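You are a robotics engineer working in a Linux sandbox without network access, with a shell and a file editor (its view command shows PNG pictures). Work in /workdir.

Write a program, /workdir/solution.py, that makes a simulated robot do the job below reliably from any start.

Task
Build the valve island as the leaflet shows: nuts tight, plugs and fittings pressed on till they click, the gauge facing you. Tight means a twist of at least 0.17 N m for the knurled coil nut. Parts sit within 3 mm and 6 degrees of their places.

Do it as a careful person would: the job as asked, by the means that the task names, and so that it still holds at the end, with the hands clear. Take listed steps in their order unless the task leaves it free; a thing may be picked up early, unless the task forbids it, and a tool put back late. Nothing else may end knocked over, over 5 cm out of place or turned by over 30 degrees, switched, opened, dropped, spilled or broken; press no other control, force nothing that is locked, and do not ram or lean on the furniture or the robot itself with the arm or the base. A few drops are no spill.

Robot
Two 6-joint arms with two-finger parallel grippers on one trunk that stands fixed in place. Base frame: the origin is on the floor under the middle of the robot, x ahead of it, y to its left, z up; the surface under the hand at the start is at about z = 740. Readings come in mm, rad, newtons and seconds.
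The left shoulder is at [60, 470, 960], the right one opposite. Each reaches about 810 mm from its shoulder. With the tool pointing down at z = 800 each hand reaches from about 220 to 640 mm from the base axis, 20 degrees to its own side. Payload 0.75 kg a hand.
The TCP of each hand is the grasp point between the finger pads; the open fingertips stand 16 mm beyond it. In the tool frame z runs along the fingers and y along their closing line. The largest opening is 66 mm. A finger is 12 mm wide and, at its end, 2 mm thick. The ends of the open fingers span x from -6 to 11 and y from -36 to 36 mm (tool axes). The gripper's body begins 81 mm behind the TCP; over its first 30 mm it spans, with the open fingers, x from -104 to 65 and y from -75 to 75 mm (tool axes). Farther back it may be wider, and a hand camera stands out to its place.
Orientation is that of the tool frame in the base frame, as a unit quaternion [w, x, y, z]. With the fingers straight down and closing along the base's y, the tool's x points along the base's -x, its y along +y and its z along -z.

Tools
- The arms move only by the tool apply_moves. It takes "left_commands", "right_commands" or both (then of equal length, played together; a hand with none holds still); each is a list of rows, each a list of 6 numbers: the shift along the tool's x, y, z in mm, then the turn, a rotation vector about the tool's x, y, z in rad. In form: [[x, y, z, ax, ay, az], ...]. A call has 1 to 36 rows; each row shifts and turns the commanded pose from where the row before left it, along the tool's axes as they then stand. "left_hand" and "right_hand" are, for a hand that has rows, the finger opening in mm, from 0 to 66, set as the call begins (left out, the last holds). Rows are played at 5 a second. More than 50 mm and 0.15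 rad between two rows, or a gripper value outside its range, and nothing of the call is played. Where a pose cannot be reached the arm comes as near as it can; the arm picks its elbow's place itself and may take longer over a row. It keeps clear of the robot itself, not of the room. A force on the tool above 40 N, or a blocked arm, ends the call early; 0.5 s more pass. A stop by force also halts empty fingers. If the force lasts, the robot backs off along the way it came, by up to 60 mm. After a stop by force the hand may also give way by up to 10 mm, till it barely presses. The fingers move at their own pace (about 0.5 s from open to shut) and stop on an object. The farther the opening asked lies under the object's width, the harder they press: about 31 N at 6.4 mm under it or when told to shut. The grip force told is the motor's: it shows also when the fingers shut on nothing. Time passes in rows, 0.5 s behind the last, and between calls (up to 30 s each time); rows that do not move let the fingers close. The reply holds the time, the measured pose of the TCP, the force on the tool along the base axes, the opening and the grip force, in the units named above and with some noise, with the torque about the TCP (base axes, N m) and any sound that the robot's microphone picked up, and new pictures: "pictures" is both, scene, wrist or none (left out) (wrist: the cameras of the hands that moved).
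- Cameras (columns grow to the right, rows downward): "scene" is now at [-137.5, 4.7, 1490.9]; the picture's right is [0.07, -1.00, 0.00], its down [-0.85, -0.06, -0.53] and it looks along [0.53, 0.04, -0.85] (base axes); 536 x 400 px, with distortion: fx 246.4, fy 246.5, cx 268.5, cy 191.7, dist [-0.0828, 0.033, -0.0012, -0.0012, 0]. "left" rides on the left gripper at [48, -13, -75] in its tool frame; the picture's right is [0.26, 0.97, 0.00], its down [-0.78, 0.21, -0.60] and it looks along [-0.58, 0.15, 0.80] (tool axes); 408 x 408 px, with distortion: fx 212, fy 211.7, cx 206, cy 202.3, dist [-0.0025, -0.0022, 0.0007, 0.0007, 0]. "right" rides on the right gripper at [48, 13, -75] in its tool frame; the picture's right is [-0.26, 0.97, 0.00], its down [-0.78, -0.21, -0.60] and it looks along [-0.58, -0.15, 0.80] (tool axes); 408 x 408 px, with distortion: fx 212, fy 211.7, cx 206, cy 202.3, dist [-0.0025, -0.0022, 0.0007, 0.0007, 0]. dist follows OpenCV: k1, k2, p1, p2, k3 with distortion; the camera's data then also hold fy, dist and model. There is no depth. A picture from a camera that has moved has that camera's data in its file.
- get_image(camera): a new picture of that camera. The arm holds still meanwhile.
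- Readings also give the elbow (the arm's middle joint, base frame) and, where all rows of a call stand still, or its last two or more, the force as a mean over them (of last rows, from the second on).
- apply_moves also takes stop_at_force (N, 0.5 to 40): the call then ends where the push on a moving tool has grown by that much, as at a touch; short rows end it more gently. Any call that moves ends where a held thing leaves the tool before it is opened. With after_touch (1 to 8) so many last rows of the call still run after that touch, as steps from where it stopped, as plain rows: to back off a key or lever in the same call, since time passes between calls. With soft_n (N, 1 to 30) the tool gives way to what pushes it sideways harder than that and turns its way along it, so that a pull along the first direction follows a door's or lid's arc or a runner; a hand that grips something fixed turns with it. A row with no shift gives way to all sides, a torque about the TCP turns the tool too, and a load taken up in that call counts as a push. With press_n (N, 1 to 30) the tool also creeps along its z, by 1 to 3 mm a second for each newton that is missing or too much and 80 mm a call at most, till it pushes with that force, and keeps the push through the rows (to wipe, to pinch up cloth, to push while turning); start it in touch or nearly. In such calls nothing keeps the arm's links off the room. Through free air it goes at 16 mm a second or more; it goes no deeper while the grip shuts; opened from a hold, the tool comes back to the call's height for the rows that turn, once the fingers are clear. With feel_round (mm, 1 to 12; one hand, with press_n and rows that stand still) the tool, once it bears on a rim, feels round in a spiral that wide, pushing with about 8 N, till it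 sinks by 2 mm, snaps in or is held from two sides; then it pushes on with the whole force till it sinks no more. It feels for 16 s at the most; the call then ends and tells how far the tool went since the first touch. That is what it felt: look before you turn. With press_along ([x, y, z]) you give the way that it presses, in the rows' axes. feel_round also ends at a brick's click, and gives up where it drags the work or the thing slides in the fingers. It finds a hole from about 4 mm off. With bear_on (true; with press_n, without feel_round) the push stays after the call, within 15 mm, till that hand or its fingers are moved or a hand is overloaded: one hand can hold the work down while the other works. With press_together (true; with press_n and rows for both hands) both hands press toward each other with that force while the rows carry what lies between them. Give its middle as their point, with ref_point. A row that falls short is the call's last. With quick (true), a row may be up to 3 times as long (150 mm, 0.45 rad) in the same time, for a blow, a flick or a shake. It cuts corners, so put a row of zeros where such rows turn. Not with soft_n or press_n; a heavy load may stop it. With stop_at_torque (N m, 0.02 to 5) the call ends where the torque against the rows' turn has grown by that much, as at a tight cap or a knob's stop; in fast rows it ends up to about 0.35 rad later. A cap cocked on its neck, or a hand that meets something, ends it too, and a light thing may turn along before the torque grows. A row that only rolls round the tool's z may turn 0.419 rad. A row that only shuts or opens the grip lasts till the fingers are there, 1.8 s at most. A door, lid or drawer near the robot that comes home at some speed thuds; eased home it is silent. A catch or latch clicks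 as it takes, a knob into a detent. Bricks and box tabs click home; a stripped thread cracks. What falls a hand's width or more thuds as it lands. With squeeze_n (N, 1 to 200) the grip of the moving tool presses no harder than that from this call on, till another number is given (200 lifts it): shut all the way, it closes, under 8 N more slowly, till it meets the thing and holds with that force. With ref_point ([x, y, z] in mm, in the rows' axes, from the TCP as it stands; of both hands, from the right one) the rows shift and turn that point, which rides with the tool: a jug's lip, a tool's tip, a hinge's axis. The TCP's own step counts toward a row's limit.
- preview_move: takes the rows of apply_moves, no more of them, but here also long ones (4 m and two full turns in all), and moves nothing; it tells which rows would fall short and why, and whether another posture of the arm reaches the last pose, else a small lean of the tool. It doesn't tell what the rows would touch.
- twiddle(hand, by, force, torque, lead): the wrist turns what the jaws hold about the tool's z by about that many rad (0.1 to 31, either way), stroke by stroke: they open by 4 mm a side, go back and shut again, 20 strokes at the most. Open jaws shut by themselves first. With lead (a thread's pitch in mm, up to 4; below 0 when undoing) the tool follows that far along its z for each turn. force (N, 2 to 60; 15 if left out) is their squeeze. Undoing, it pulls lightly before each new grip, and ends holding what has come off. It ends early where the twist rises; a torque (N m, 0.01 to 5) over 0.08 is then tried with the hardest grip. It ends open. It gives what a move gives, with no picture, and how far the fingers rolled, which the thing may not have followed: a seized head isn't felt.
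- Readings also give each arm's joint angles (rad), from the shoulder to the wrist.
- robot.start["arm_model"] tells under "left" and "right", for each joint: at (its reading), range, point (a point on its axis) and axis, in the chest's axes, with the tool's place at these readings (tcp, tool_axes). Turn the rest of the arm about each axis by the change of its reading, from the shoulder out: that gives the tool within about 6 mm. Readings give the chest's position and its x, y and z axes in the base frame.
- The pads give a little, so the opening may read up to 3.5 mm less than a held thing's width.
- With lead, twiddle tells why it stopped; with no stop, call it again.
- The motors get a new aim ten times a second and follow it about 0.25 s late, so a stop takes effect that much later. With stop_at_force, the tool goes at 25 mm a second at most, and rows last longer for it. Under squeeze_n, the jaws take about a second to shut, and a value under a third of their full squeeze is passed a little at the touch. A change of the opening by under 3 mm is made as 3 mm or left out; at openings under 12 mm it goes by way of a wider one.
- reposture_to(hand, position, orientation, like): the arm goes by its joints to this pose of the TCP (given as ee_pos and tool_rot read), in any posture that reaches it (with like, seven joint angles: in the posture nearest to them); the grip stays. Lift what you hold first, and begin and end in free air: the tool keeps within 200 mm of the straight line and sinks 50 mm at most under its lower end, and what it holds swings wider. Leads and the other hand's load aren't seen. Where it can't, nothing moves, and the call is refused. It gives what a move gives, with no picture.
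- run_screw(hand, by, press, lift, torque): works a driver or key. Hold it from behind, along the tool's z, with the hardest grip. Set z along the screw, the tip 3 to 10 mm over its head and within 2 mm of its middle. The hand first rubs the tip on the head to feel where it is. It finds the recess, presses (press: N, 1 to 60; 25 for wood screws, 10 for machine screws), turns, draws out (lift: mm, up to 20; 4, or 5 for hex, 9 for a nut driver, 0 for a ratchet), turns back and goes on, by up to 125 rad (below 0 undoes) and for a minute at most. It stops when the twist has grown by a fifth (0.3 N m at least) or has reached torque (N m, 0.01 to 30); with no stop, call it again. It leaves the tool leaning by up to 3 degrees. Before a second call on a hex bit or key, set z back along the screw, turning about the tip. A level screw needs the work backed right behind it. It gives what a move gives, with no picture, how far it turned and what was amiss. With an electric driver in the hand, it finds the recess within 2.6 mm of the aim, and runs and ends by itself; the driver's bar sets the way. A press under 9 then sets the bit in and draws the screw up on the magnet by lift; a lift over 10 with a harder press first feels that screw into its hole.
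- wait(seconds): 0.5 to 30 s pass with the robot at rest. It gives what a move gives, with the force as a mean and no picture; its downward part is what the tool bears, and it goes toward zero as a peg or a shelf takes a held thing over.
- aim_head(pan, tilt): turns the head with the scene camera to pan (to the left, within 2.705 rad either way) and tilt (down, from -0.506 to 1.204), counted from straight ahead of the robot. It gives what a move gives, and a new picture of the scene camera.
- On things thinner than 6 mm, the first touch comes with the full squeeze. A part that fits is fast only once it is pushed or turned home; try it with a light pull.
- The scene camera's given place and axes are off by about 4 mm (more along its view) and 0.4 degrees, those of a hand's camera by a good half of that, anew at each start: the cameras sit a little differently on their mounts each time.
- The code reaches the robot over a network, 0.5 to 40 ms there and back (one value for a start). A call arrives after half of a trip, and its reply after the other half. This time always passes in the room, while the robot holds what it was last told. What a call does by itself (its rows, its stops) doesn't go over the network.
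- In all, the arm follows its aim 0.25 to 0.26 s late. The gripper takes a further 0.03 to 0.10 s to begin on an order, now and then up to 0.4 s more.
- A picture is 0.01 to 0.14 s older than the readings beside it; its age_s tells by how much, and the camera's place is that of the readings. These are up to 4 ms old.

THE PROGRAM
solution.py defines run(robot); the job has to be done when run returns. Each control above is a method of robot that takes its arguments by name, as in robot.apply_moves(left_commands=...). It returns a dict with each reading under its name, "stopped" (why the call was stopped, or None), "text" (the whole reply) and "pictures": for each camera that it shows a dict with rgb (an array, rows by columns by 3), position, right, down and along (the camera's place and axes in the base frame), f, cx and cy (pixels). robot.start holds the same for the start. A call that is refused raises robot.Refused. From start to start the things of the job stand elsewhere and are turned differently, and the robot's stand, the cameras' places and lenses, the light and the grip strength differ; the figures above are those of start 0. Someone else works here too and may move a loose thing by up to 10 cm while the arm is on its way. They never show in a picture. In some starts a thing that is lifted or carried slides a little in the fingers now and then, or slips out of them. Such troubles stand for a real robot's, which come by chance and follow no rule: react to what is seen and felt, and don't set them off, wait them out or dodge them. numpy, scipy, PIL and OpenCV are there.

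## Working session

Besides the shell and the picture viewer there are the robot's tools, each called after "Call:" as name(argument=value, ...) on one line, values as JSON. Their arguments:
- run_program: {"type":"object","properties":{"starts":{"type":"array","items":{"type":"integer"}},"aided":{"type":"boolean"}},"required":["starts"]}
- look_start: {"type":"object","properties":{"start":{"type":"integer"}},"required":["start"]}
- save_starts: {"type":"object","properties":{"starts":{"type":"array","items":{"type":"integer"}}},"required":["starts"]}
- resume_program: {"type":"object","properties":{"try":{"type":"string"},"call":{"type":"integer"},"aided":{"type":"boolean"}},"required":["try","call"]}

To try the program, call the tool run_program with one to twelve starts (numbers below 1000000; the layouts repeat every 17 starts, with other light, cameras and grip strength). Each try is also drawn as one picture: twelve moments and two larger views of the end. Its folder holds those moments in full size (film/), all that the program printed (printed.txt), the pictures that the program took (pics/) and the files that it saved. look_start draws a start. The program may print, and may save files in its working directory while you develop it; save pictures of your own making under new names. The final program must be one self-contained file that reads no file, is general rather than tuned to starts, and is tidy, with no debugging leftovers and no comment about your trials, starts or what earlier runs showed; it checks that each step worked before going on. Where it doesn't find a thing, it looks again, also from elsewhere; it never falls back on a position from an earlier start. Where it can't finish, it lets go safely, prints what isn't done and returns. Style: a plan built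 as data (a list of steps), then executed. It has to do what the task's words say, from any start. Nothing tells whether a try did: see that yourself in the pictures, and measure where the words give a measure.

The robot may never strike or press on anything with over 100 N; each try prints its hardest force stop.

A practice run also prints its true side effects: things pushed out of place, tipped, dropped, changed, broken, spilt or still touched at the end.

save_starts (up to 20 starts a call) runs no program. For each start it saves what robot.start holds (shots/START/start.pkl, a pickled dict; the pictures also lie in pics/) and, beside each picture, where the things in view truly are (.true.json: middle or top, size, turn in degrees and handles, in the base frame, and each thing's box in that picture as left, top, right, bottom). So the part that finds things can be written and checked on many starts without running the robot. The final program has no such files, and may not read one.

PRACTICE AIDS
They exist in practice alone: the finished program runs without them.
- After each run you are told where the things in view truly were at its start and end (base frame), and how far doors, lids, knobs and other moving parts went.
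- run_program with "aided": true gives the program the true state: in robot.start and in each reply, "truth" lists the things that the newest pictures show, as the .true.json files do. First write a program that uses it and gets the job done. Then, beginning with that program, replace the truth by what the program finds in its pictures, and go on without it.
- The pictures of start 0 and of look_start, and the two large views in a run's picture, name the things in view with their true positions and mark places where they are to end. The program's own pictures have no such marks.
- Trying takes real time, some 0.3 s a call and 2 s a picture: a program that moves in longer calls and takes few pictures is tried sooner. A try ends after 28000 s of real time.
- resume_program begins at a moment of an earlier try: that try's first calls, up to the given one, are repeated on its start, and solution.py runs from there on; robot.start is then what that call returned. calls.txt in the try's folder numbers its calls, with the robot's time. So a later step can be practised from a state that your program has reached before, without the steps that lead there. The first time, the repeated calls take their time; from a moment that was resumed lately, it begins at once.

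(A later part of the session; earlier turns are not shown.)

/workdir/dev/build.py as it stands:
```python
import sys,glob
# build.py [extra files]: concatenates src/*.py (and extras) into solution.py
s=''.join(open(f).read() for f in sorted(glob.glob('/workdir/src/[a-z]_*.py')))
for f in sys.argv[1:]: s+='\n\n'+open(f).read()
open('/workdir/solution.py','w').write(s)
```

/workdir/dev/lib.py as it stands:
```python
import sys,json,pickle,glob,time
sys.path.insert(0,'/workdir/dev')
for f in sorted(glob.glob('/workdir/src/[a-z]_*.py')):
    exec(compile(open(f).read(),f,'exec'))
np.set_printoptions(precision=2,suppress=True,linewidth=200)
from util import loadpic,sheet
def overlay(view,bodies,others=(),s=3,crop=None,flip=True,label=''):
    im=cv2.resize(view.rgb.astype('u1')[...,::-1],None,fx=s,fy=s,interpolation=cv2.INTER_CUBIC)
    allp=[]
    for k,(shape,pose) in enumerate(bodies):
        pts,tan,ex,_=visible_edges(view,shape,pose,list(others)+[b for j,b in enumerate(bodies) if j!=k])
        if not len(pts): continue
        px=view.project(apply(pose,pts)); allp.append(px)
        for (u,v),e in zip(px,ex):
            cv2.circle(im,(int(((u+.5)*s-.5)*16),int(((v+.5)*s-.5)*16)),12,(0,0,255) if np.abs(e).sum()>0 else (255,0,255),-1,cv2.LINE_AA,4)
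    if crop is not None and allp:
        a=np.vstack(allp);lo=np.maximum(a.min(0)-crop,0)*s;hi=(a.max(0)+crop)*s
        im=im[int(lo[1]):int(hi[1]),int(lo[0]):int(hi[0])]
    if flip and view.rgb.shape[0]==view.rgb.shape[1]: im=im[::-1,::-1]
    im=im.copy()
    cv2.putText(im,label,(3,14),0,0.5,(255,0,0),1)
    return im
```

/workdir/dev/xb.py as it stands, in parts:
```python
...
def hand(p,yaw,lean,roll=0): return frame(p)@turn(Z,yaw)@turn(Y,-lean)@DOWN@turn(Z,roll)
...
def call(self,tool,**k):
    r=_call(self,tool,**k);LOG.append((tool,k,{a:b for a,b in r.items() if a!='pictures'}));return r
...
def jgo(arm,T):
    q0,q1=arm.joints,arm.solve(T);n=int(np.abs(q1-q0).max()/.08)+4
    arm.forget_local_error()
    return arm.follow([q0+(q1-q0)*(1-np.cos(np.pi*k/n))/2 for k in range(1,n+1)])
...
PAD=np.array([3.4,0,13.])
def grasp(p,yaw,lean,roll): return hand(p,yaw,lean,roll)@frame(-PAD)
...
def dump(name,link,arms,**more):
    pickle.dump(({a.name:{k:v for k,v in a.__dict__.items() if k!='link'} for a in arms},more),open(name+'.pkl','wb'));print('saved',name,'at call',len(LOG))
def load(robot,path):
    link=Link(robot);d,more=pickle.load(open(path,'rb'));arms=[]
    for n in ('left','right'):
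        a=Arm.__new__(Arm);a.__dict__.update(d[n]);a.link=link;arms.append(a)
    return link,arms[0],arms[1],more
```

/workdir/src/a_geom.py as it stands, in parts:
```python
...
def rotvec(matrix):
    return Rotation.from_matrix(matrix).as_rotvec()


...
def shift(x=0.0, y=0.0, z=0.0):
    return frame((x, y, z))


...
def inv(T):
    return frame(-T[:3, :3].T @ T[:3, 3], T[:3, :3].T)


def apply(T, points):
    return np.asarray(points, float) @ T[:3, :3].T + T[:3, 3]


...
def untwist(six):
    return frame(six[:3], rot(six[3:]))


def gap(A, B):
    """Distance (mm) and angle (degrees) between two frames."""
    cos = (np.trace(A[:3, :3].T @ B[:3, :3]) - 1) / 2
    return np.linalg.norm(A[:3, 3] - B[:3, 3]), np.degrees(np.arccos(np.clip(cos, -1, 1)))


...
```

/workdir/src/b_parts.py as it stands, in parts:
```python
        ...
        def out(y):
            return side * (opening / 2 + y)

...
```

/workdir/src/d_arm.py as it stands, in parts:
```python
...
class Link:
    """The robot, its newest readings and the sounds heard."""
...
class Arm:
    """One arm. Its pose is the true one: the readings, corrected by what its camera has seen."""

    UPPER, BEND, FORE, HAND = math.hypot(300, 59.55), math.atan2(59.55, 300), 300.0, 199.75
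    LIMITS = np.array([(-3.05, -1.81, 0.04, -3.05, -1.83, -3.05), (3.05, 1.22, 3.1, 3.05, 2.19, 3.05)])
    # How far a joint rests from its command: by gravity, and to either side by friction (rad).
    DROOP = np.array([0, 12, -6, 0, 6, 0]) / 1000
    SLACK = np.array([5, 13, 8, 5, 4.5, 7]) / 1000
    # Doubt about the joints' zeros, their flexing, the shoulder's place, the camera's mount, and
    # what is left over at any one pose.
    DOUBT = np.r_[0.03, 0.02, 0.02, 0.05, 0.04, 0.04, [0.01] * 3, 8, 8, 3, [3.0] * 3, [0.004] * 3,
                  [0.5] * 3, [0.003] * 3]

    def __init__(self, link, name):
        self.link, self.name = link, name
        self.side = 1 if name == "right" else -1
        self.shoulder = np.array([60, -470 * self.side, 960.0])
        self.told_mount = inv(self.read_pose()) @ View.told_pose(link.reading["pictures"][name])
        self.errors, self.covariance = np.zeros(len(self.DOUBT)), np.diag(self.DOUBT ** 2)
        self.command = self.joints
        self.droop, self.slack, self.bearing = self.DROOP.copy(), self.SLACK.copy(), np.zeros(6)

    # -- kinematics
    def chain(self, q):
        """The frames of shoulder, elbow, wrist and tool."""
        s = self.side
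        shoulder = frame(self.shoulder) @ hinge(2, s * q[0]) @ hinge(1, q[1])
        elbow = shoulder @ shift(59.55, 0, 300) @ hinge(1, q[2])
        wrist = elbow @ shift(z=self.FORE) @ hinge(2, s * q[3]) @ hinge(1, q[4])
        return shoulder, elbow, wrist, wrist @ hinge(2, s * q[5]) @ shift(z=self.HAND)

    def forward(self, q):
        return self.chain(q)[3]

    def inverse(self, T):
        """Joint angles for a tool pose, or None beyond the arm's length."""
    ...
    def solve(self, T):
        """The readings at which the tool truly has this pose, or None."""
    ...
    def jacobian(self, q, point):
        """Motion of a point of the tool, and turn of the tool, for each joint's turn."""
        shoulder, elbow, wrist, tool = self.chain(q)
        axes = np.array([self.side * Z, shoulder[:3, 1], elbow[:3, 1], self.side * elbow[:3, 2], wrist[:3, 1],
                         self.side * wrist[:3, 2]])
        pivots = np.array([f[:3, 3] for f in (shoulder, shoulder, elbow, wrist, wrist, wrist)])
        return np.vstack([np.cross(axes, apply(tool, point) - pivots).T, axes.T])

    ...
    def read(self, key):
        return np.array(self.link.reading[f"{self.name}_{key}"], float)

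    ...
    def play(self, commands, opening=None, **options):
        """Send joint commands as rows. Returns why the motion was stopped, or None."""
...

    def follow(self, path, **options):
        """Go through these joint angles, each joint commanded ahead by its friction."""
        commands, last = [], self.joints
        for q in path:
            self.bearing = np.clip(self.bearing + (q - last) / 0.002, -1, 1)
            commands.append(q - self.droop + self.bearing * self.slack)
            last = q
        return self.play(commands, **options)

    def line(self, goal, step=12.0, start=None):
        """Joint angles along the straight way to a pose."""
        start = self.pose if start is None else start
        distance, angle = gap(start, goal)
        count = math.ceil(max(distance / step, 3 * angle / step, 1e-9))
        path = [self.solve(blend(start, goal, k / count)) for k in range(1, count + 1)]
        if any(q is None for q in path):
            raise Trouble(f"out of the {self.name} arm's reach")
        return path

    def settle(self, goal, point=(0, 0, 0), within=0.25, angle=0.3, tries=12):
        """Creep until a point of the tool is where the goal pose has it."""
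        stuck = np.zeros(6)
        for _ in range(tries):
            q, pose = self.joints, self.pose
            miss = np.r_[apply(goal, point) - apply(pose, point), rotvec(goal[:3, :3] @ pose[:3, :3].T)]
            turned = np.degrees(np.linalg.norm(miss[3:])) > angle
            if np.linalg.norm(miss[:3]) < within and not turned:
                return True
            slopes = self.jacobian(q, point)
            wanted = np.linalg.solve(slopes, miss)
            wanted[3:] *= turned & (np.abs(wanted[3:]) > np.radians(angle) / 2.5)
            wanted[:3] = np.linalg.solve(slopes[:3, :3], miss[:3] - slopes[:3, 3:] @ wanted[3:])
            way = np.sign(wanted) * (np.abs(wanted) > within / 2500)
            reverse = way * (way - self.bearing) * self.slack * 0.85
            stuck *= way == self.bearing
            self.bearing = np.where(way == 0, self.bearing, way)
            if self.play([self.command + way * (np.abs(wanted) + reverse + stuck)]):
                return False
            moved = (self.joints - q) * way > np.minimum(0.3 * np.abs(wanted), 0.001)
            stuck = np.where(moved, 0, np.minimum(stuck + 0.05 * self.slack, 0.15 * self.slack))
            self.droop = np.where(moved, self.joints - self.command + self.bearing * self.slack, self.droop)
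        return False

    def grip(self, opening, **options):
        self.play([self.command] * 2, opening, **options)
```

Call:
run_program(starts=[0,1,2])

```text
start 0: the program ran to its end; ended at 300 s after 154 calls; force stops 0; side effects: none; picture: runs/014_start0/film.png
truly, at the start (base frame, mm): blue valve middle [379.0, 102.0, 753.0], turned -88.0 degrees; solenoid coil middle [624.0, 258.0, 755.0], turned -58.0 degrees; green valve middle [394.0, 237.0, 753.0], turned -106.0 degrees; solenoid coil middle [471.0, 71.0, 755.0], turned -78.0 degrees; red valve middle [377.0, 147.0, 753.0], turned -90.0 degrees; solenoid coil middle [585.0, 139.0, 755.0], turned -113.0 degrees; knurled coil nut middle [397.0, -220.0, 748.0], turned 121.0 degrees; coil plug middle [464.0, -199.0, 754.0], turned -125.0 degrees; knurled coil nut middle [477.0, -314.0, 748.0], turned 72.0 degrees; coil plug middle [527.0, -311.0, 754.0], turned -113.0 degrees; knurled coil nut middle [445.0, -249.0, 748.0], turned 88.0 degrees; coil plug middle [499.0, -247.0, 754.0], turned -75.0 degrees; bronze silencer middle [605.0, -250.0, 770.0], turned -68.0 degrees; bronze silencer middle [631.0, -315.0, 770.0], turned -68.0 degrees; stem elbow middle [660.0, -235.0, 765.0], turned -68.0 degrees; pressure gauge middle [683.0, -294.0, 778.0], turned -68.0 degrees
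truly, at the end (base frame, mm): blue valve middle [379.0, 102.0, 753.0], turned -88.0 degrees; solenoid coil middle [624.0, 258.0, 755.0], turned -58.0 degrees; green valve middle [394.0, 237.0, 753.0], turned -106.0 degrees; solenoid coil middle [471.0, 71.0, 755.0], turned -78.0 degrees; red valve middle [377.0, 147.0, 753.0], turned -90.0 degrees; solenoid coil middle [585.0, 139.0, 755.0], turned -113.0 degrees; knurled coil nut middle [397.0, -220.0, 748.0], turned 121.0 degrees; coil plug middle [464.0, -199.0, 754.0], turned -125.0 degrees; knurled coil nut middle [477.0, -314.0, 748.0], turned 72.0 degrees; coil plug middle [527.0, -311.0, 754.0], turned -113.0 degrees; knurled coil nut middle [445.0, -249.0, 748.0], turned 88.0 degrees; coil plug middle [499.0, -247.0, 754.0], turned -75.0 degrees; bronze silencer middle [605.0, -250.0, 770.0], turned -68.0 degrees; bronze silencer middle [631.0, -315.0, 770.0], turned -68.0 degrees; stem elbow middle [660.0, -235.0, 765.0], turned -68.0 degrees; pressure gauge middle [683.0, -294.0, 778.0], turned -68.0 degrees
still [ 0.3 -0.1  0.2  0.1  0.3  0. ]
sync 0.7 [-0.2  8.1 -0.2 -0.1  0.6  0. ] []
still [-0.  -0.2 -0.1  0.   0.   0. ]
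sync 0.6999999999999997 [ 0.1  4.8  2.1  0.1 -0.3  0. ] []
sync 0.9000000000000057 [ 6.1 25.8 -0.7  3.5  7.8  2.5] []
sync 0.8999999999999773 [ 8.  23.8  2.6 -0.1  3.4  7.5] []

start 1: the program ran to its end; ended at 301 s after 154 calls; force stops 0; side effects: none; picture: runs/014_start1/film.png
truly, at the start (base frame, mm): blue valve middle [479.0, 92.0, 753.0], turned -80.0 degrees; solenoid coil middle [474.0, 220.0, 755.0], turned -80.0 degrees; green valve middle [445.0, 284.0, 753.0], turned -108.0 degrees; solenoid coil middle [658.0, 199.0, 755.0], turned -123.0 degrees; red valve middle [363.0, 74.0, 753.0], turned -112.0 degrees; solenoid coil middle [565.0, 182.0, 755.0], turned -72.0 degrees; knurled coil nut middle [472.0, -158.0, 748.0], turned 124.0 degrees; coil plug middle [407.0, -117.0, 754.0], turned -52.0 degrees; knurled coil nut middle [432.0, -252.0, 748.0], turned 54.0 degrees; coil plug middle [483.0, -305.0, 754.0], turned -85.0 degrees; knurled coil nut middle [407.0, -354.0, 748.0], turned 116.0 degrees; coil plug middle [517.0, -249.0, 754.0], turned -80.0 degrees; bronze silencer middle [599.0, -267.0, 770.0], turned -69.0 degrees; bronze silencer middle [624.0, -332.0, 770.0], turned -69.0 degrees; stem elbow middle [654.0, -253.0, 765.0], turned -69.0 degrees; pressure gauge middle [676.0, -313.0, 778.0], turned -69.0 degrees
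truly, at the end (base frame, mm): blue valve middle [479.0, 92.0, 753.0], turned -80.0 degrees; solenoid coil middle [474.0, 220.0, 755.0], turned -80.0 degrees; green valve middle [445.0, 284.0, 753.0], turned -108.0 degrees; solenoid coil middle [658.0, 199.0, 755.0], turned -123.0 degrees; red valve middle [363.0, 74.0, 753.0], turned -112.0 degrees; solenoid coil middle [565.0, 182.0, 755.0], turned -72.0 degrees; knurled coil nut middle [472.0, -158.0, 748.0], turned 124.0 degrees; coil plug middle [407.0, -117.0, 754.0], turned -52.0 degrees; knurled coil nut middle [432.0, -252.0, 748.0], turned 54.0 degrees; coil plug middle [483.0, -305.0, 754.0], turned -85.0 degrees; knurled coil nut middle [407.0, -354.0, 748.0], turned 116.0 degrees; coil plug middle [517.0, -249.0, 754.0], turned -80.0 degrees; bronze silencer middle [599.0, -267.0, 770.0], turned -69.0 degrees; bronze silencer middle [624.0, -332.0, 770.0], turned -69.0 degrees; stem elbow middle [654.0, -253.0, 765.0], turned -69.0 degrees; pressure gauge middle [676.0, -313.0, 778.0], turned -69.0 degrees
still [ 0.4 -0.5  0.8  0.2  4.   0. ]
sync 0.8 [-0.1  8.2  1.1 -0.   1.6  0. ] []
still [ 0.1 -0.1  0.2  0.1  0.2  0. ]
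sync 0.7999999999999998 [ 0.6  5.   1.9 -0.8 -2.2  2. ] []
sync 1.0 [ 2.3 25.5 -0.5  6.6  7.1  1.5] []
sync 1.0 [ 5.5 22.   1.5  3.2  4.4  4.5] []

start 2: the program ran to its end; ended at 299 s after 154 calls; force stops 0; side effects: none; picture: runs/014_start2/film.png
truly, at the start (base frame, mm): blue valve middle [419.0, 15.0, 753.0], turned -58.0 degrees; solenoid coil middle [527.0, 276.0, 755.0], turned -90.0 degrees; green valve middle [389.0, 201.0, 753.0], turned -118.0 degrees; solenoid coil middle [605.0, 221.0, 755.0], turned -75.0 degrees; red valve middle [516.0, 142.0, 753.0], turned -86.0 degrees; solenoid coil middle [632.0, 133.0, 755.0], turned -102.0 degrees; knurled coil nut middle [394.0, -216.0, 748.0], turned 88.0 degrees; coil plug middle [486.0, -152.0, 754.0], turned -125.0 degrees; knurled coil nut middle [403.0, -320.0, 748.0], turned 118.0 degrees; coil plug middle [555.0, -302.0, 754.0], turned -80.0 degrees; knurled coil nut middle [475.0, -272.0, 748.0], turned 98.0 degrees; coil plug middle [468.0, -365.0, 754.0], turned -104.0 degrees; bronze silencer middle [612.0, -246.0, 770.0], turned -89.0 degrees; bronze silencer middle [613.0, -316.0, 770.0], turned -89.0 degrees; stem elbow middle [668.0, -252.0, 765.0], turned -89.0 degrees; pressure gauge middle [669.0, -315.0, 778.0], turned -89.0 degrees
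truly, at the end (base frame, mm): blue valve middle [419.0, 15.0, 753.0], turned -58.0 degrees; solenoid coil middle [527.0, 276.0, 755.0], turned -90.0 degrees; green valve middle [389.0, 201.0, 753.0], turned -118.0 degrees; solenoid coil middle [605.0, 221.0, 755.0], turned -75.0 degrees; red valve middle [516.0, 142.0, 753.0], turned -86.0 degrees; solenoid coil middle [632.0, 133.0, 755.0], turned -102.0 degrees; knurled coil nut middle [394.0, -216.0, 748.0], turned 88.0 degrees; coil plug middle [486.0, -152.0, 754.0], turned -125.0 degrees; knurled coil nut middle [403.0, -320.0, 748.0], turned 118.0 degrees; coil plug middle [555.0, -302.0, 754.0], turned -80.0 degrees; knurled coil nut middle [475.0, -272.0, 748.0], turned 98.0 degrees; coil plug middle [468.0, -365.0, 754.0], turned -104.0 degrees; bronze silencer middle [612.0, -246.0, 770.0], turned -89.0 degrees; bronze silencer middle [613.0, -316.0, 770.0], turned -89.0 degrees; stem elbow middle [668.0, -252.0, 765.0], turned -89.0 degrees; pressure gauge middle [669.0, -315.0, 778.0], turned -89.0 degrees
still [0. 0. 0. 0. 0. 0.]
sync 0.8 [-0.1  8.2  2.4 -0.   1.7  0. ] []
still [0. 0. 0. 0. 0. 0.]
sync 0.6999999999999997 [ 0.2  4.1  1.8  0.1 -0.2  0. ] []
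sync 1.0 [ 4.1 23.5  0.4  3.5  5.7  1.5] []
sync 0.8999999999999773 [ 5.4 26.4 -2.2  5.1 11.2  2.5] []
```

```bash
cd /workdir; cat > tmp/t2.py <<'E'
exec(open('dev/lib.py').read())
st=pickle.load(open('shots/0/start.pkl','rb'))
class Rb: start=st
link=Link(Rb)
for d in sorted(glob.glob('runs/014_*')):
  D=pickle.load(open(d+'/data.pkl','rb'))
  for n in ('left','right'):
    a=Arm(link,n);E=[e for e in D if e[0]==n]
    if not E: continue
    lag=np.array([e[2]-e[1] for e in E])*1000;sg=np.array([e[3] for e in E])
    def lev(q):
        s,e,w,t=a.chain(q);J=a.jacobian(q,(0,0,-120))
        g=-J[2]/500
        g[1]+=.5*np.hypot(*(e[:2,3]-s[:2,3]))/500
        return g
    G=np.array([lev(e[1]) for e in E])
    print(d,n)
    for j in range(6):
        A=np.c_[np.ones(len(E)),G[:,j],-sg[:,j],-sg[:,j]*np.abs(G[:,j])]
        x=np.linalg.solve(A.T@A+np.diag([1e-3,.01,1e-3,.01]),A.T@lag[:,j]);print('  ',j,x,'rms %.1f'%np.std(lag[:,j]-A@x),'lever %.2f..%.2f'%(G[:,j].min(),G[:,j].max()))
E
python tmp/t2.py
```

```text
runs/014_start0 left
   0 [0.09 0.   6.18 0.  ] rms 1.7 lever -0.00..-0.00
   1 [ 0.88 17.59  2.18  9.99] rms 1.8 lever 0.73..1.44
   2 [11.75 -9.43 -0.49 14.28] rms 2.8 lever 0.54..0.64
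   3 [ 0.36 51.23  2.67 -2.25] rms 2.9 lever -0.01..0.11
   4 [ 2.35 37.24  1.22 13.38] rms 2.5 lever -0.02..0.08
   5 [-2.57 -0.    5.2   0.  ] rms 3.1 lever -0.00..0.00
runs/014_start0 right
   0 [-1.85  0.    4.9   0.  ] rms 1.9 lever -0.00..-0.00
   1 [-2.06 17.92  3.39  8.31] rms 1.4 lever 0.76..1.36
   2 [ 4.46 10.04 13.23 -9.6 ] rms 3.0 lever 0.48..0.68
   3 [ 2.1  26.56  3.26 -2.96] rms 3.2 lever 0.00..0.09
   4 [ -0.56  25.09   2.61 -13.99] rms 3.5 lever -0.03..0.09
   5 [-3.27 -0.    5.59 -0.  ] rms 4.4 lever -0.00..0.00
runs/014_start1 left
   0 [0.77 0.   4.18 0.  ] rms 2.6 lever -0.00..-0.00
   1 [-3.15 17.76  7.05  5.23] rms 2.9 lever 0.73..1.44
   2 [14.68 -4.98  3.63  7.74] rms 5.0 lever 0.54..0.64
   3 [-0.59 40.47  2.34 24.64] rms 3.2 lever -0.01..0.11
   4 [ 0.09 45.12  1.56 -1.41] rms 4.0 lever -0.02..0.08
   5 [-0.09  0.    5.32 -0.  ] rms 4.5 lever -0.00..0.00
runs/014_start1 right
   0 [-1.15  0.    3.79  0.  ] rms 2.0 lever -0.00..-0.00
   1 [ 2.22 15.52  0.36 11.06] rms 2.7 lever 0.76..1.36
   2 [-0.86 15.67  5.11  3.54] rms 4.2 lever 0.48..0.68
   3 [ 1.92 36.5   2.45 16.16] rms 4.2 lever 0.00..0.09
   4 [-0.74 40.59  1.25  5.95] rms 3.6 lever -0.03..0.09
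   5 [-3.53  0.    4.64  0.  ] rms 5.3 lever -0.00..0.00
runs/014_start2 left
   0 [0.67 0.   5.73 0.  ] rms 1.8 lever -0.00..-0.00
   1 [ 1.32 15.69  0.63 11.5 ] rms 2.0 lever 0.73..1.44
   2 [  8.66   1.66  14.35 -11.21] rms 3.7 lever 0.54..0.64
   3 [ 1.27 30.39  1.96 31.09] rms 2.9 lever -0.01..0.11
   4 [ 0.74 37.34  1.13 11.11] rms 3.6 lever -0.02..0.08
   5 [-0.29  0.    5.34  0.  ] rms 4.0 lever -0.00..0.00
runs/014_start2 right
   0 [-0.94  0.    4.    0.  ] rms 2.1 lever -0.00..-0.00
   1 [ 2.   15.66  1.77  9.12] rms 2.3 lever 0.76..1.36
   2 [6.44 4.69 3.85 8.16] rms 4.4 lever 0.48..0.68
   3 [-0.5  34.13  1.25 10.59] rms 4.2 lever 0.00..0.09
   4 [-1.94 53.57  1.71 15.83] rms 3.5 lever -0.03..0.09
   5 [-1.8  -0.    5.59  0.  ] rms 5.1 lever -0.00..0.00
```

```bash
cd /workdir; cat > tmp/t.py <<'E'
exec(open('dev/lib.py').read())
st=pickle.load(open('shots/0/start.pkl','rb'))
class Rb: start=st
for run,name,lo,hi in (('010','left',56,73),('007','right',-18,None)):
  L=pickle.load(open(f'runs/{run}_start0/log.pkl','rb'))
  link=Link(Rb);R=Arm(link,name)
  C=R.forward(R.joints);out=[]
  for i,(tool,k,r) in enumerate(L):
    if name+'_ee_pos' not in r: continue
    link.reading=r
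    if tool=='apply_moves' and name+'_commands' in k:
        for row in k[name+'_commands']: C=C@untwist(np.array(row))
        if r['stopped']: C=R.forward(R.joints)
    q=R.joints;c=R.inverse(C)
    if c is None: continue
    F=R.read('ft_force');Mo=R.read('moment');J=R.jacobian(q,np.zeros(3))
    out.append(f"{i} lead {((c-q)*1000).round(1)} tau {(J.T@np.r_[F/1000,Mo]).round(2)} F {F} Jz {J[2].round()}")
  print('\n'.join(out[lo:hi]))
E
python tmp/t.py
```

```text
65 lead [ -6.5  45.9  -3.6   9.9 -29.7   9.5] tau [  0.17 -12.3   -3.95  -1.71   3.25  -0.16] F [-18.5  16.4  22.1] Jz [   0. -693. -396. -120.  -47.    0.]
66 lead [ -7.4  47.4  -2.5  13.9 -32.4   5.4] tau [  2.38 -12.25  -4.75  -1.57   1.98  -0.17] F [-15.9   9.5  21. ] Jz [   0. -693. -396. -120.  -46.   -0.]
67 lead [ -7.4  51.9  -5.2  16.5 -32.    5.7] tau [  0.51 -12.64  -4.25  -1.78   3.16  -0.14] F [-18.4  15.4  22.5] Jz [   0. -693. -396. -120.  -46.   -0.]
68 lead [ -2.6  54.6  -0.6  22.1 -27.    9.2] tau [  0.16 -13.24  -4.54  -1.98   3.12  -0.23] F [-18.8  16.8  23.5] Jz [   0. -696. -398. -120.  -45.    0.]
69 lead [11.1 16.4 -2.2  7.8  6.4  4. ] tau [-1.74 -3.   -2.21 -1.12 -0.51 -0.17] F [ 5.2 -1.4  3.4] Jz [   0. -696. -395. -114.  -42.    0.]
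70 lead [14.9 16.2  1.2  5.8 11.6  2.6] tau [-2.79 -3.46 -1.26 -0.9   0.98  0.01] F [-1.9  7.5  6.1] Jz [   0. -696. -394. -114.  -42.   -0.]
71 lead [14.2 17.9  6.2  6.3  9.5 -2.1] tau [-1.42 -3.96 -2.42 -0.86 -0.17  0.1 ] F [2.3 0.4 5.3] Jz [   0. -696. -394. -115.  -41.   -0.]
73 lead [ 3.6  5.6  0.6 -2.8 -1.6 -2.1] tau [-0.28 -1.99 -1.18 -0.37 -0.15  0.05] F [0.4 0.2 2.7] Jz [   0. -691. -388. -114.  -38.    0.]
74 lead [  2.9 -26.   -0.7  -3.2  -1.8  -0.5] tau [ 1.45  1.12 -2.01 -0.24 -2.52 -0.03] F [  9.8 -13.3  -4.9] Jz [   0. -660. -373. -114.  -18.    0.]
245 lead [-5.2 14.5  0.8 -2.4  1.8  6.3] tau [-0.16 -0.45  0.16 -0.12  0.25 -0.07] F [-0.6 -1.4  1.4] Jz [   0. -524. -274.  -63.   -1.    0.]
246 lead [  3.   16.8 -15.5   7.3   6.8 -13.2] tau [-0.72 -0.3   1.83  0.36  1.28  0.14] F [-3.9 -6.3  3.3] Jz [   0. -522. -272.  -64.    0.   -0.]
247 lead [ 2.8 15.4 -5.  -5.2 -4.5  1.3] tau [-0.32  0.6   2.41  0.39  1.36  0.04] F [-4.7 -6.3  1.8] Jz [   0. -525. -274.  -63.   -2.    0.]
248 lead [ 2.6 15.8 -3.7 -4.2 -3.6  7.1] tau [-0.4  -1.09  0.4  -0.05  0.72 -0.04] F [-1.6 -3.   3.6] Jz [   0. -526. -273.  -63.   -2.   -0.]
249 lead [ 2.7 15.7 -4.9 -3.2 -3.7  5.9] tau [-0.93 -0.58  1.21  0.02  1.11 -0.02] F [-2.1 -5.1  3.4] Jz [   0. -526. -272.  -63.   -0.   -0.]
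250 lead [ 2.4 19.  -5.  -5.4 -7.5  6.8] tau [-1.19 -1.19  2.14  0.11  1.83 -0.03] F [-4.7 -9.1  6.3] Jz [   0. -526. -270.  -63.    0.    0.]
251 lead [  1.6  27.4  -6.8  -6.4 -12.9   9.6] tau [-0.41 -4.17  1.44  0.01  2.15 -0.09] F [ -7.9 -10.8  13.2] Jz [   0. -526. -270.  -63.    1.    0.]
252 lead [ -0.5  35.1  -7.8  -5.3 -21.7  10.4] tau [-0.65 -6.01  1.85 -0.    3.   -0.09] F [-10.8 -14.9  18.7] Jz [   0. -526. -270.  -64.    2.   -0.]
253 lead [ -1.6  43.2  -9.   -6.8 -28.8  11.2] tau [ 0.17 -7.57  2.6   0.25  3.8  -0.1 ] F [-15.9 -18.5  24. ] Jz [   0. -526. -270.  -64.    3.    0.]
254 lead [ 0. -0.  0.  0.  0. -0.] tau [-0.35 -5.33  0.53 -0.14  2.13 -0.05] F [-7.3 -9.5 15.1] Jz [   0. -528. -272.  -65.    3.    0.]
255 lead [-0.2  9.5 -1.4 -9.2 -7.   8.1] tau [ 0.33 -1.77 -1.38 -0.36 -0.27 -0.07] F [0.7 1.7 2.7] Jz [   0. -528. -272.  -65.    3.   -0.]
256 lead [  0.3  18.9  -3.7 -15.5 -10.8   9.2] tau [ 0.02 -2.55 -0.41 -0.17  0.61 -0.05] F [-2.1 -2.4  6.3] Jz [   0. -528. -272.  -65.    3.   -0.]
257 lead [ -0.2  27.5  -5.5 -18.8 -15.9  10.3] tau [ 0.3  -4.69  0.15  0.    1.45 -0.01] F [-6.7 -7.1 12.7] Jz [   0. -528. -272.  -65.    3.    0.]
258 lead [ -1.7  35.8  -7.6 -18.1 -22.7  13.4] tau [ 0.58 -7.17  0.31  0.    2.24 -0.03] F [-10.6 -11.   19.5] Jz [   0. -528. -272.  -65.    4.   -0.]
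259 lead [ -3.1  43.9  -9.5 -17.5 -29.4  14.4] tau [ 0.71 -8.85  0.98  0.02  3.13 -0.08] F [-14.5 -15.4  24.9] Jz [   0. -528. -271.  -66.    5.   -0.]
260 lead [ 0. -0.  0.  0.  0. -0.] tau [ 0.05 -1.24 -0.6  -0.15 -0.   -0.02] F [-0.1 -0.1  2.4] Jz [   0. -528. -271.  -67.    6.    0.]
261 lead [-0.   8.9 -1.6 -4.2 -3.2  7.2] tau [ 0.11 -1.42  1.    0.17  1.05 -0.01] F [-4.4 -4.8  5.3] Jz [   0. -528. -271.  -67.    6.   -0.]
262 lead [ -5.  -17.1   3.9   2.7   4.6  -5. ] tau [ 1.31  0.5  -1.87 -0.01 -1.6   0.06] F [ 2.9  7.2 -3.9] Jz [   0. -519. -277.  -65.   -3.   -0.]
```

```bash
cd /workdir; python - <<'E'
s=open('src/d_arm.py').read()
a=s.index("    # How far a joint rests from its command");b=s.index("    # Doubt about the joints' zeros")
s=s[:a]+"    STIFFNESS = np.array([260, 260, 260, 115, 115, 115]) * 1000.0\n"+s[b:]
s=s.replace("""        self.command = self.joints
        self.droop, self.slack, self.bearing = self.DROOP.copy(), self.SLACK.copy(), np.zeros(6)
""","""        self.command, self.bearing, self.trim = self.joints, np.zeros(6), np.zeros(6)
""")
a=s.index("    def follow(self, path");b=s.index("    def line(self, goal")
s=s[:a]+'''    def anchor(self):
        """Make the commanded pose a known one, without moving; for free air only."""
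        self.bearing = np.zeros(6)
        q = self.lead(self.joints)
        tool = self.forward(q)
        x, y, z, w = Rotation.from_matrix(tool[:3, :3]).as_quat()
        self.link.call("reposture_to", hand=self.name, position=tool[:3, 3].tolist(), orientation=[w, x, y, z],
                       like=np.insert(q, 2, 0).tolist())
        self.command = q

    def lead(self, q):
        """The command that brings the soft joints to q, against their sag and their friction."""
        lever = self.jacobian(q, (0, 0, -120))[2] / -500
        lever[1] += 0.3 * math.sin(q[1] + self.BEND)
        sag = lever * (0, 17, 17, 37, 40, 0)
        friction = np.array([4.8, 2 + 9.3 * lever[1], 7, 3, 1.8, 5.3])
        return q + (self.bearing * friction - sag) / 1000

    def follow(self, path, **options):
        """Go through these joint angles."""
        commands, last = [], self.joints
        for q in path:
            self.bearing = np.clip(self.bearing + (q - last) / 0.002, -1, 1)
            commands.append(self.lead(q))
            last = q
        self.trim = np.zeros(6)
        return self.play(commands, **options)

'''+s[b:]
a=s.index("    def settle(self");b=s.index("    def grip(self")
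s=s[:a]+'''    def nudge(self, goal, point, push=0.0, stir=0.0):
        """One small step that takes a point of the tool to where the goal pose has it, pushing
        down with so many newtons, and stirring the wrist by so many millimetres on the way."""
        q, pose = self.joints, self.pose
        slopes = self.jacobian(q, point)
        miss = np.r_[apply(goal, point) - apply(pose, point), rotvec(goal[:3, :3] @ pose[:3, :3].T)]
        # A joint with much friction is left alone, resting clear of it, unless it has far to go.
        moving = np.abs(np.linalg.solve(slopes, miss)) >= np.array([1.5, 1.5, 7, 0, 0, 6]) / 1000
        weighted = slopes.T * moving[:, None] * np.array([1, 1, 0.1, 500, 500, 500])
        step = np.linalg.solve(weighted @ slopes + 50 * np.eye(6), weighted @ miss)
        self.bearing = np.clip(step / 0.001, -1, 1)
        if push:
            self.bearing[1:3] = 1, 0
        command = self.lead(q + step) + self.trim - push * slopes[2] / self.STIFFNESS
        circle = np.array([(0, 0, 0, 1, 0, 0), (0, 0, 0, 0, 1, 0), (0, 0, 0, -1, 0, 0), (0, 0, 0, 0, -1, 0)])
        stopped = self.play(list(command + circle * (stir / 200 + 0.003) if stir else []) + [command])
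        self.trim = np.clip(self.trim + 0.4 * (q + step - self.joints), -0.006, 0.006) * (1, 0, 0, 1, 1, 0)
        return stopped

'''+s[b:]
open('src/d_arm.py','w').write(s)
E
cat > dev/x5.py <<'E'
def run(robot):
    link=Link(robot);L,R=Arm(link,'left'),Arm(link,'right');data=[]
    try:
        L.anchor();R.anchor()
        jgo(L,hand((400,330,1000),0,0))
        for p,lean in (((587,2,880),54),((587,-53,880),40),((587,-108,880),30),((450,-250,850),10)):
          for k in range(6):
            T=grasp(p,0,lean,180);pt=PAD+inv(T)[:3,:3]@(0,0,-15)
            jgo(R,shift(-30,0,50)@T) 
            R.follow(R.line(shift(z=16)@T,6));e=[apply(R.pose,pt)-apply(shift(z=16)@T,pt)]
            for z in (13,10,8,6,4,2,0):
                G=shift(z=z)@T
                if k%3==0: R.follow([R.solve(G)])
                else: R.nudge(G,pt,stir=0 if k%3==1 else .3)
                e.append(apply(R.pose,pt)-apply(G,pt))
            data.append((p,k%3,e,gap(R.pose,G)[1]))
    finally: pickle.dump(data,open('data.pkl','wb'))
E
python dev/build.py dev/xb.py dev/x5.py
```

```text
(no output)
```

Call:
run_program(starts=[0,1])

```text
start 0: the program ran to its end; ended at 269 s after 220 calls; force stops 0; side effects: none; picture: runs/015_start0/film.png
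truly, at the start (base frame, mm): blue valve middle [379.0, 102.0, 753.0], turned -88.0 degrees; solenoid coil middle [624.0, 258.0, 755.0], turned -58.0 degrees; green valve middle [394.0, 237.0, 753.0], turned -106.0 degrees; solenoid coil middle [471.0, 71.0, 755.0], turned -78.0 degrees; red valve middle [377.0, 147.0, 753.0], turned -90.0 degrees; solenoid coil middle [585.0, 139.0, 755.0], turned -113.0 degrees; knurled coil nut middle [397.0, -220.0, 748.0], turned 121.0 degrees; coil plug middle [464.0, -199.0, 754.0], turned -125.0 degrees; knurled coil nut middle [477.0, -314.0, 748.0], turned 72.0 degrees; coil plug middle [527.0, -311.0, 754.0], turned -113.0 degrees; knurled coil nut middle [445.0, -249.0, 748.0], turned 88.0 degrees; coil plug middle [499.0, -247.0, 754.0], turned -75.0 degrees; bronze silencer middle [605.0, -250.0, 770.0], turned -68.0 degrees; bronze silencer middle [631.0, -315.0, 770.0], turned -68.0 degrees; stem elbow middle [660.0, -235.0, 765.0], turned -68.0 degrees; pressure gauge middle [683.0, -294.0, 778.0], turned -68.0 degrees
truly, at the end (base frame, mm): blue valve middle [379.0, 102.0, 753.0], turned -88.0 degrees; solenoid coil middle [624.0, 258.0, 755.0], turned -58.0 degrees; green valve middle [394.0, 237.0, 753.0], turned -106.0 degrees; solenoid coil middle [471.0, 71.0, 755.0], turned -78.0 degrees; red valve middle [377.0, 147.0, 753.0], turned -90.0 degrees; solenoid coil middle [585.0, 139.0, 755.0], turned -113.0 degrees; knurled coil nut middle [397.0, -220.0, 748.0], turned 121.0 degrees; coil plug middle [464.0, -199.0, 754.0], turned -125.0 degrees; knurled coil nut middle [477.0, -314.0, 748.0], turned 72.0 degrees; coil plug middle [527.0, -311.0, 754.0], turned -113.0 degrees; knurled coil nut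 middle [445.0, -249.0, 748.0], turned 88.0 degrees; coil plug middle [499.0, -247.0, 754.0], turned -75.0 degrees; stem elbow middle [660.0, -235.0, 765.0], turned -68.0 degrees; pressure gauge middle [683.0, -294.0, 778.0], turned -68.0 degrees; fittings block middle [644.0, -272.0, 749.0], turned -68.0 degrees; white star segment middle [483.0, 423.0, 746.0], turned -86.0 degrees

start 1: the program ran to its end; ended at 274 s after 220 calls; force stops 0; side effects: none; picture: runs/015_start1/film.png
truly, at the start (base frame, mm): blue valve middle [479.0, 92.0, 753.0], turned -80.0 degrees; solenoid coil middle [474.0, 220.0, 755.0], turned -80.0 degrees; green valve middle [445.0, 284.0, 753.0], turned -108.0 degrees; solenoid coil middle [658.0, 199.0, 755.0], turned -123.0 degrees; red valve middle [363.0, 74.0, 753.0], turned -112.0 degrees; solenoid coil middle [565.0, 182.0, 755.0], turned -72.0 degrees; knurled coil nut middle [472.0, -158.0, 748.0], turned 124.0 degrees; coil plug middle [407.0, -117.0, 754.0], turned -52.0 degrees; knurled coil nut middle [432.0, -252.0, 748.0], turned 54.0 degrees; coil plug middle [483.0, -305.0, 754.0], turned -85.0 degrees; knurled coil nut middle [407.0, -354.0, 748.0], turned 116.0 degrees; coil plug middle [517.0, -249.0, 754.0], turned -80.0 degrees; bronze silencer middle [599.0, -267.0, 770.0], turned -69.0 degrees; bronze silencer middle [624.0, -332.0, 770.0], turned -69.0 degrees; stem elbow middle [654.0, -253.0, 765.0], turned -69.0 degrees; pressure gauge middle [676.0, -313.0, 778.0], turned -69.0 degrees
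truly, at the end (base frame, mm): blue valve middle [479.0, 92.0, 753.0], turned -80.0 degrees; solenoid coil middle [474.0, 220.0, 755.0], turned -80.0 degrees; green valve middle [445.0, 284.0, 753.0], turned -108.0 degrees; solenoid coil middle [658.0, 199.0, 755.0], turned -123.0 degrees; red valve middle [363.0, 74.0, 753.0], turned -112.0 degrees; solenoid coil middle [565.0, 182.0, 755.0], turned -72.0 degrees; knurled coil nut middle [472.0, -158.0, 748.0], turned 124.0 degrees; coil plug middle [407.0, -117.0, 754.0], turned -52.0 degrees; knurled coil nut middle [432.0, -252.0, 748.0], turned 54.0 degrees; coil plug middle [483.0, -305.0, 754.0], turned -85.0 degrees; knurled coil nut middle [407.0, -354.0, 748.0], turned 116.0 degrees; coil plug middle [517.0, -249.0, 754.0], turned -80.0 degrees; stem elbow middle [654.0, -253.0, 765.0], turned -69.0 degrees; fittings block middle [638.0, -290.0, 749.0], turned -69.0 degrees; white star segment middle [483.0, 423.0, 746.0], turned -86.0 degrees; scrap tray middle [592.0, -497.0, 754.0], turned -90.0 degrees
```

```bash
cd /workdir; cat > tmp/t2.py <<'E'
import pickle,glob,sys,numpy as np
np.set_printoptions(precision=2,suppress=True,linewidth=200)
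D=[e for d in sorted(glob.glob(f'runs/{sys.argv[1]}_*')) for e in pickle.load(open(d+'/data.pkl','rb'))]
for p in dict.fromkeys(e[0] for e in D):
  for m in range(3):
    E=np.array([e[2] for e in D if e[0]==p and e[1]==m])
    print(p,m,'xy',np.sqrt((E[...,:2]**2).sum(-1).mean(0)),'z',np.sqrt((E[...,2]**2).mean(0)),'ang %.2f'%np.mean([e[3] for e in D if e[0]==p and e[1]==m]))
E
python tmp/t2.py 015
```

```text
(587, 2, 880) 0 xy [1.47 1.29 0.63 0.62 0.75 0.79 0.72 0.83] z [1.74 2.71 1.52 1.03 1.06 2.64 3.   3.54] ang 0.30
(587, 2, 880) 1 xy [1.07 1.23 0.8  1.44 1.22 0.87 1.7  1.02] z [1.55 1.99 2.   2.12 1.39 1.81 3.99 1.88] ang 0.28
(587, 2, 880) 2 xy [1.44 1.32 1.73 1.24 1.13 1.06 1.5  1.6 ] z [1.6  0.79 3.28 2.37 3.68 2.87 4.02 1.8 ] ang 0.50
(587, -53, 880) 0 xy [1.25 0.97 1.35 1.55 1.42 1.15 1.18 1.17] z [2.02 2.2  3.37 2.21 1.44 1.64 3.24 2.86] ang 0.45
(587, -53, 880) 1 xy [1.25 1.56 1.34 1.33 1.24 0.73 0.87 0.84] z [1.36 1.79 2.28 2.14 1.47 1.14 1.15 2.06] ang 0.44
(587, -53, 880) 2 xy [1.42 1.18 1.47 0.85 1.73 1.7  1.03 1.38] z [1.77 1.14 3.18 1.38 2.49 3.08 2.04 2.16] ang 0.40
(587, -108, 880) 0 xy [1.53 1.45 1.36 1.54 1.52 1.46 1.05 0.99] z [1.63 1.15 1.97 0.45 2.54 1.67 1.57 2.63] ang 0.25
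(587, -108, 880) 1 xy [1.74 2.03 0.83 0.84 0.81 1.15 1.26 1.56] z [1.77 1.08 1.76 1.09 2.4  1.11 1.17 2.63] ang 0.53
(587, -108, 880) 2 xy [1.21 1.69 0.91 0.98 1.11 1.33 1.15 1.38] z [2.02 1.04 2.68 1.01 2.36 2.64 1.59 3.39] ang 0.56
(450, -250, 850) 0 xy [2.32 2.98 2.11 1.92 1.78 1.97 1.93 1.83] z [1.13 0.3  1.02 1.36 1.25 1.21 1.25 0.97] ang 0.26
(450, -250, 850) 1 xy [1.77 1.44 1.5  1.02 1.46 1.18 0.98 1.05] z [1.11 1.14 0.98 0.5  0.97 1.49 0.57 1.06] ang 0.51
(450, -250, 850) 2 xy [0.99 1.22 1.22 1.12 1.48 0.56 1.06 1.76] z [1.4  1.24 1.9  1.39 1.24 1.89 1.24 1.36] ang 0.71
```

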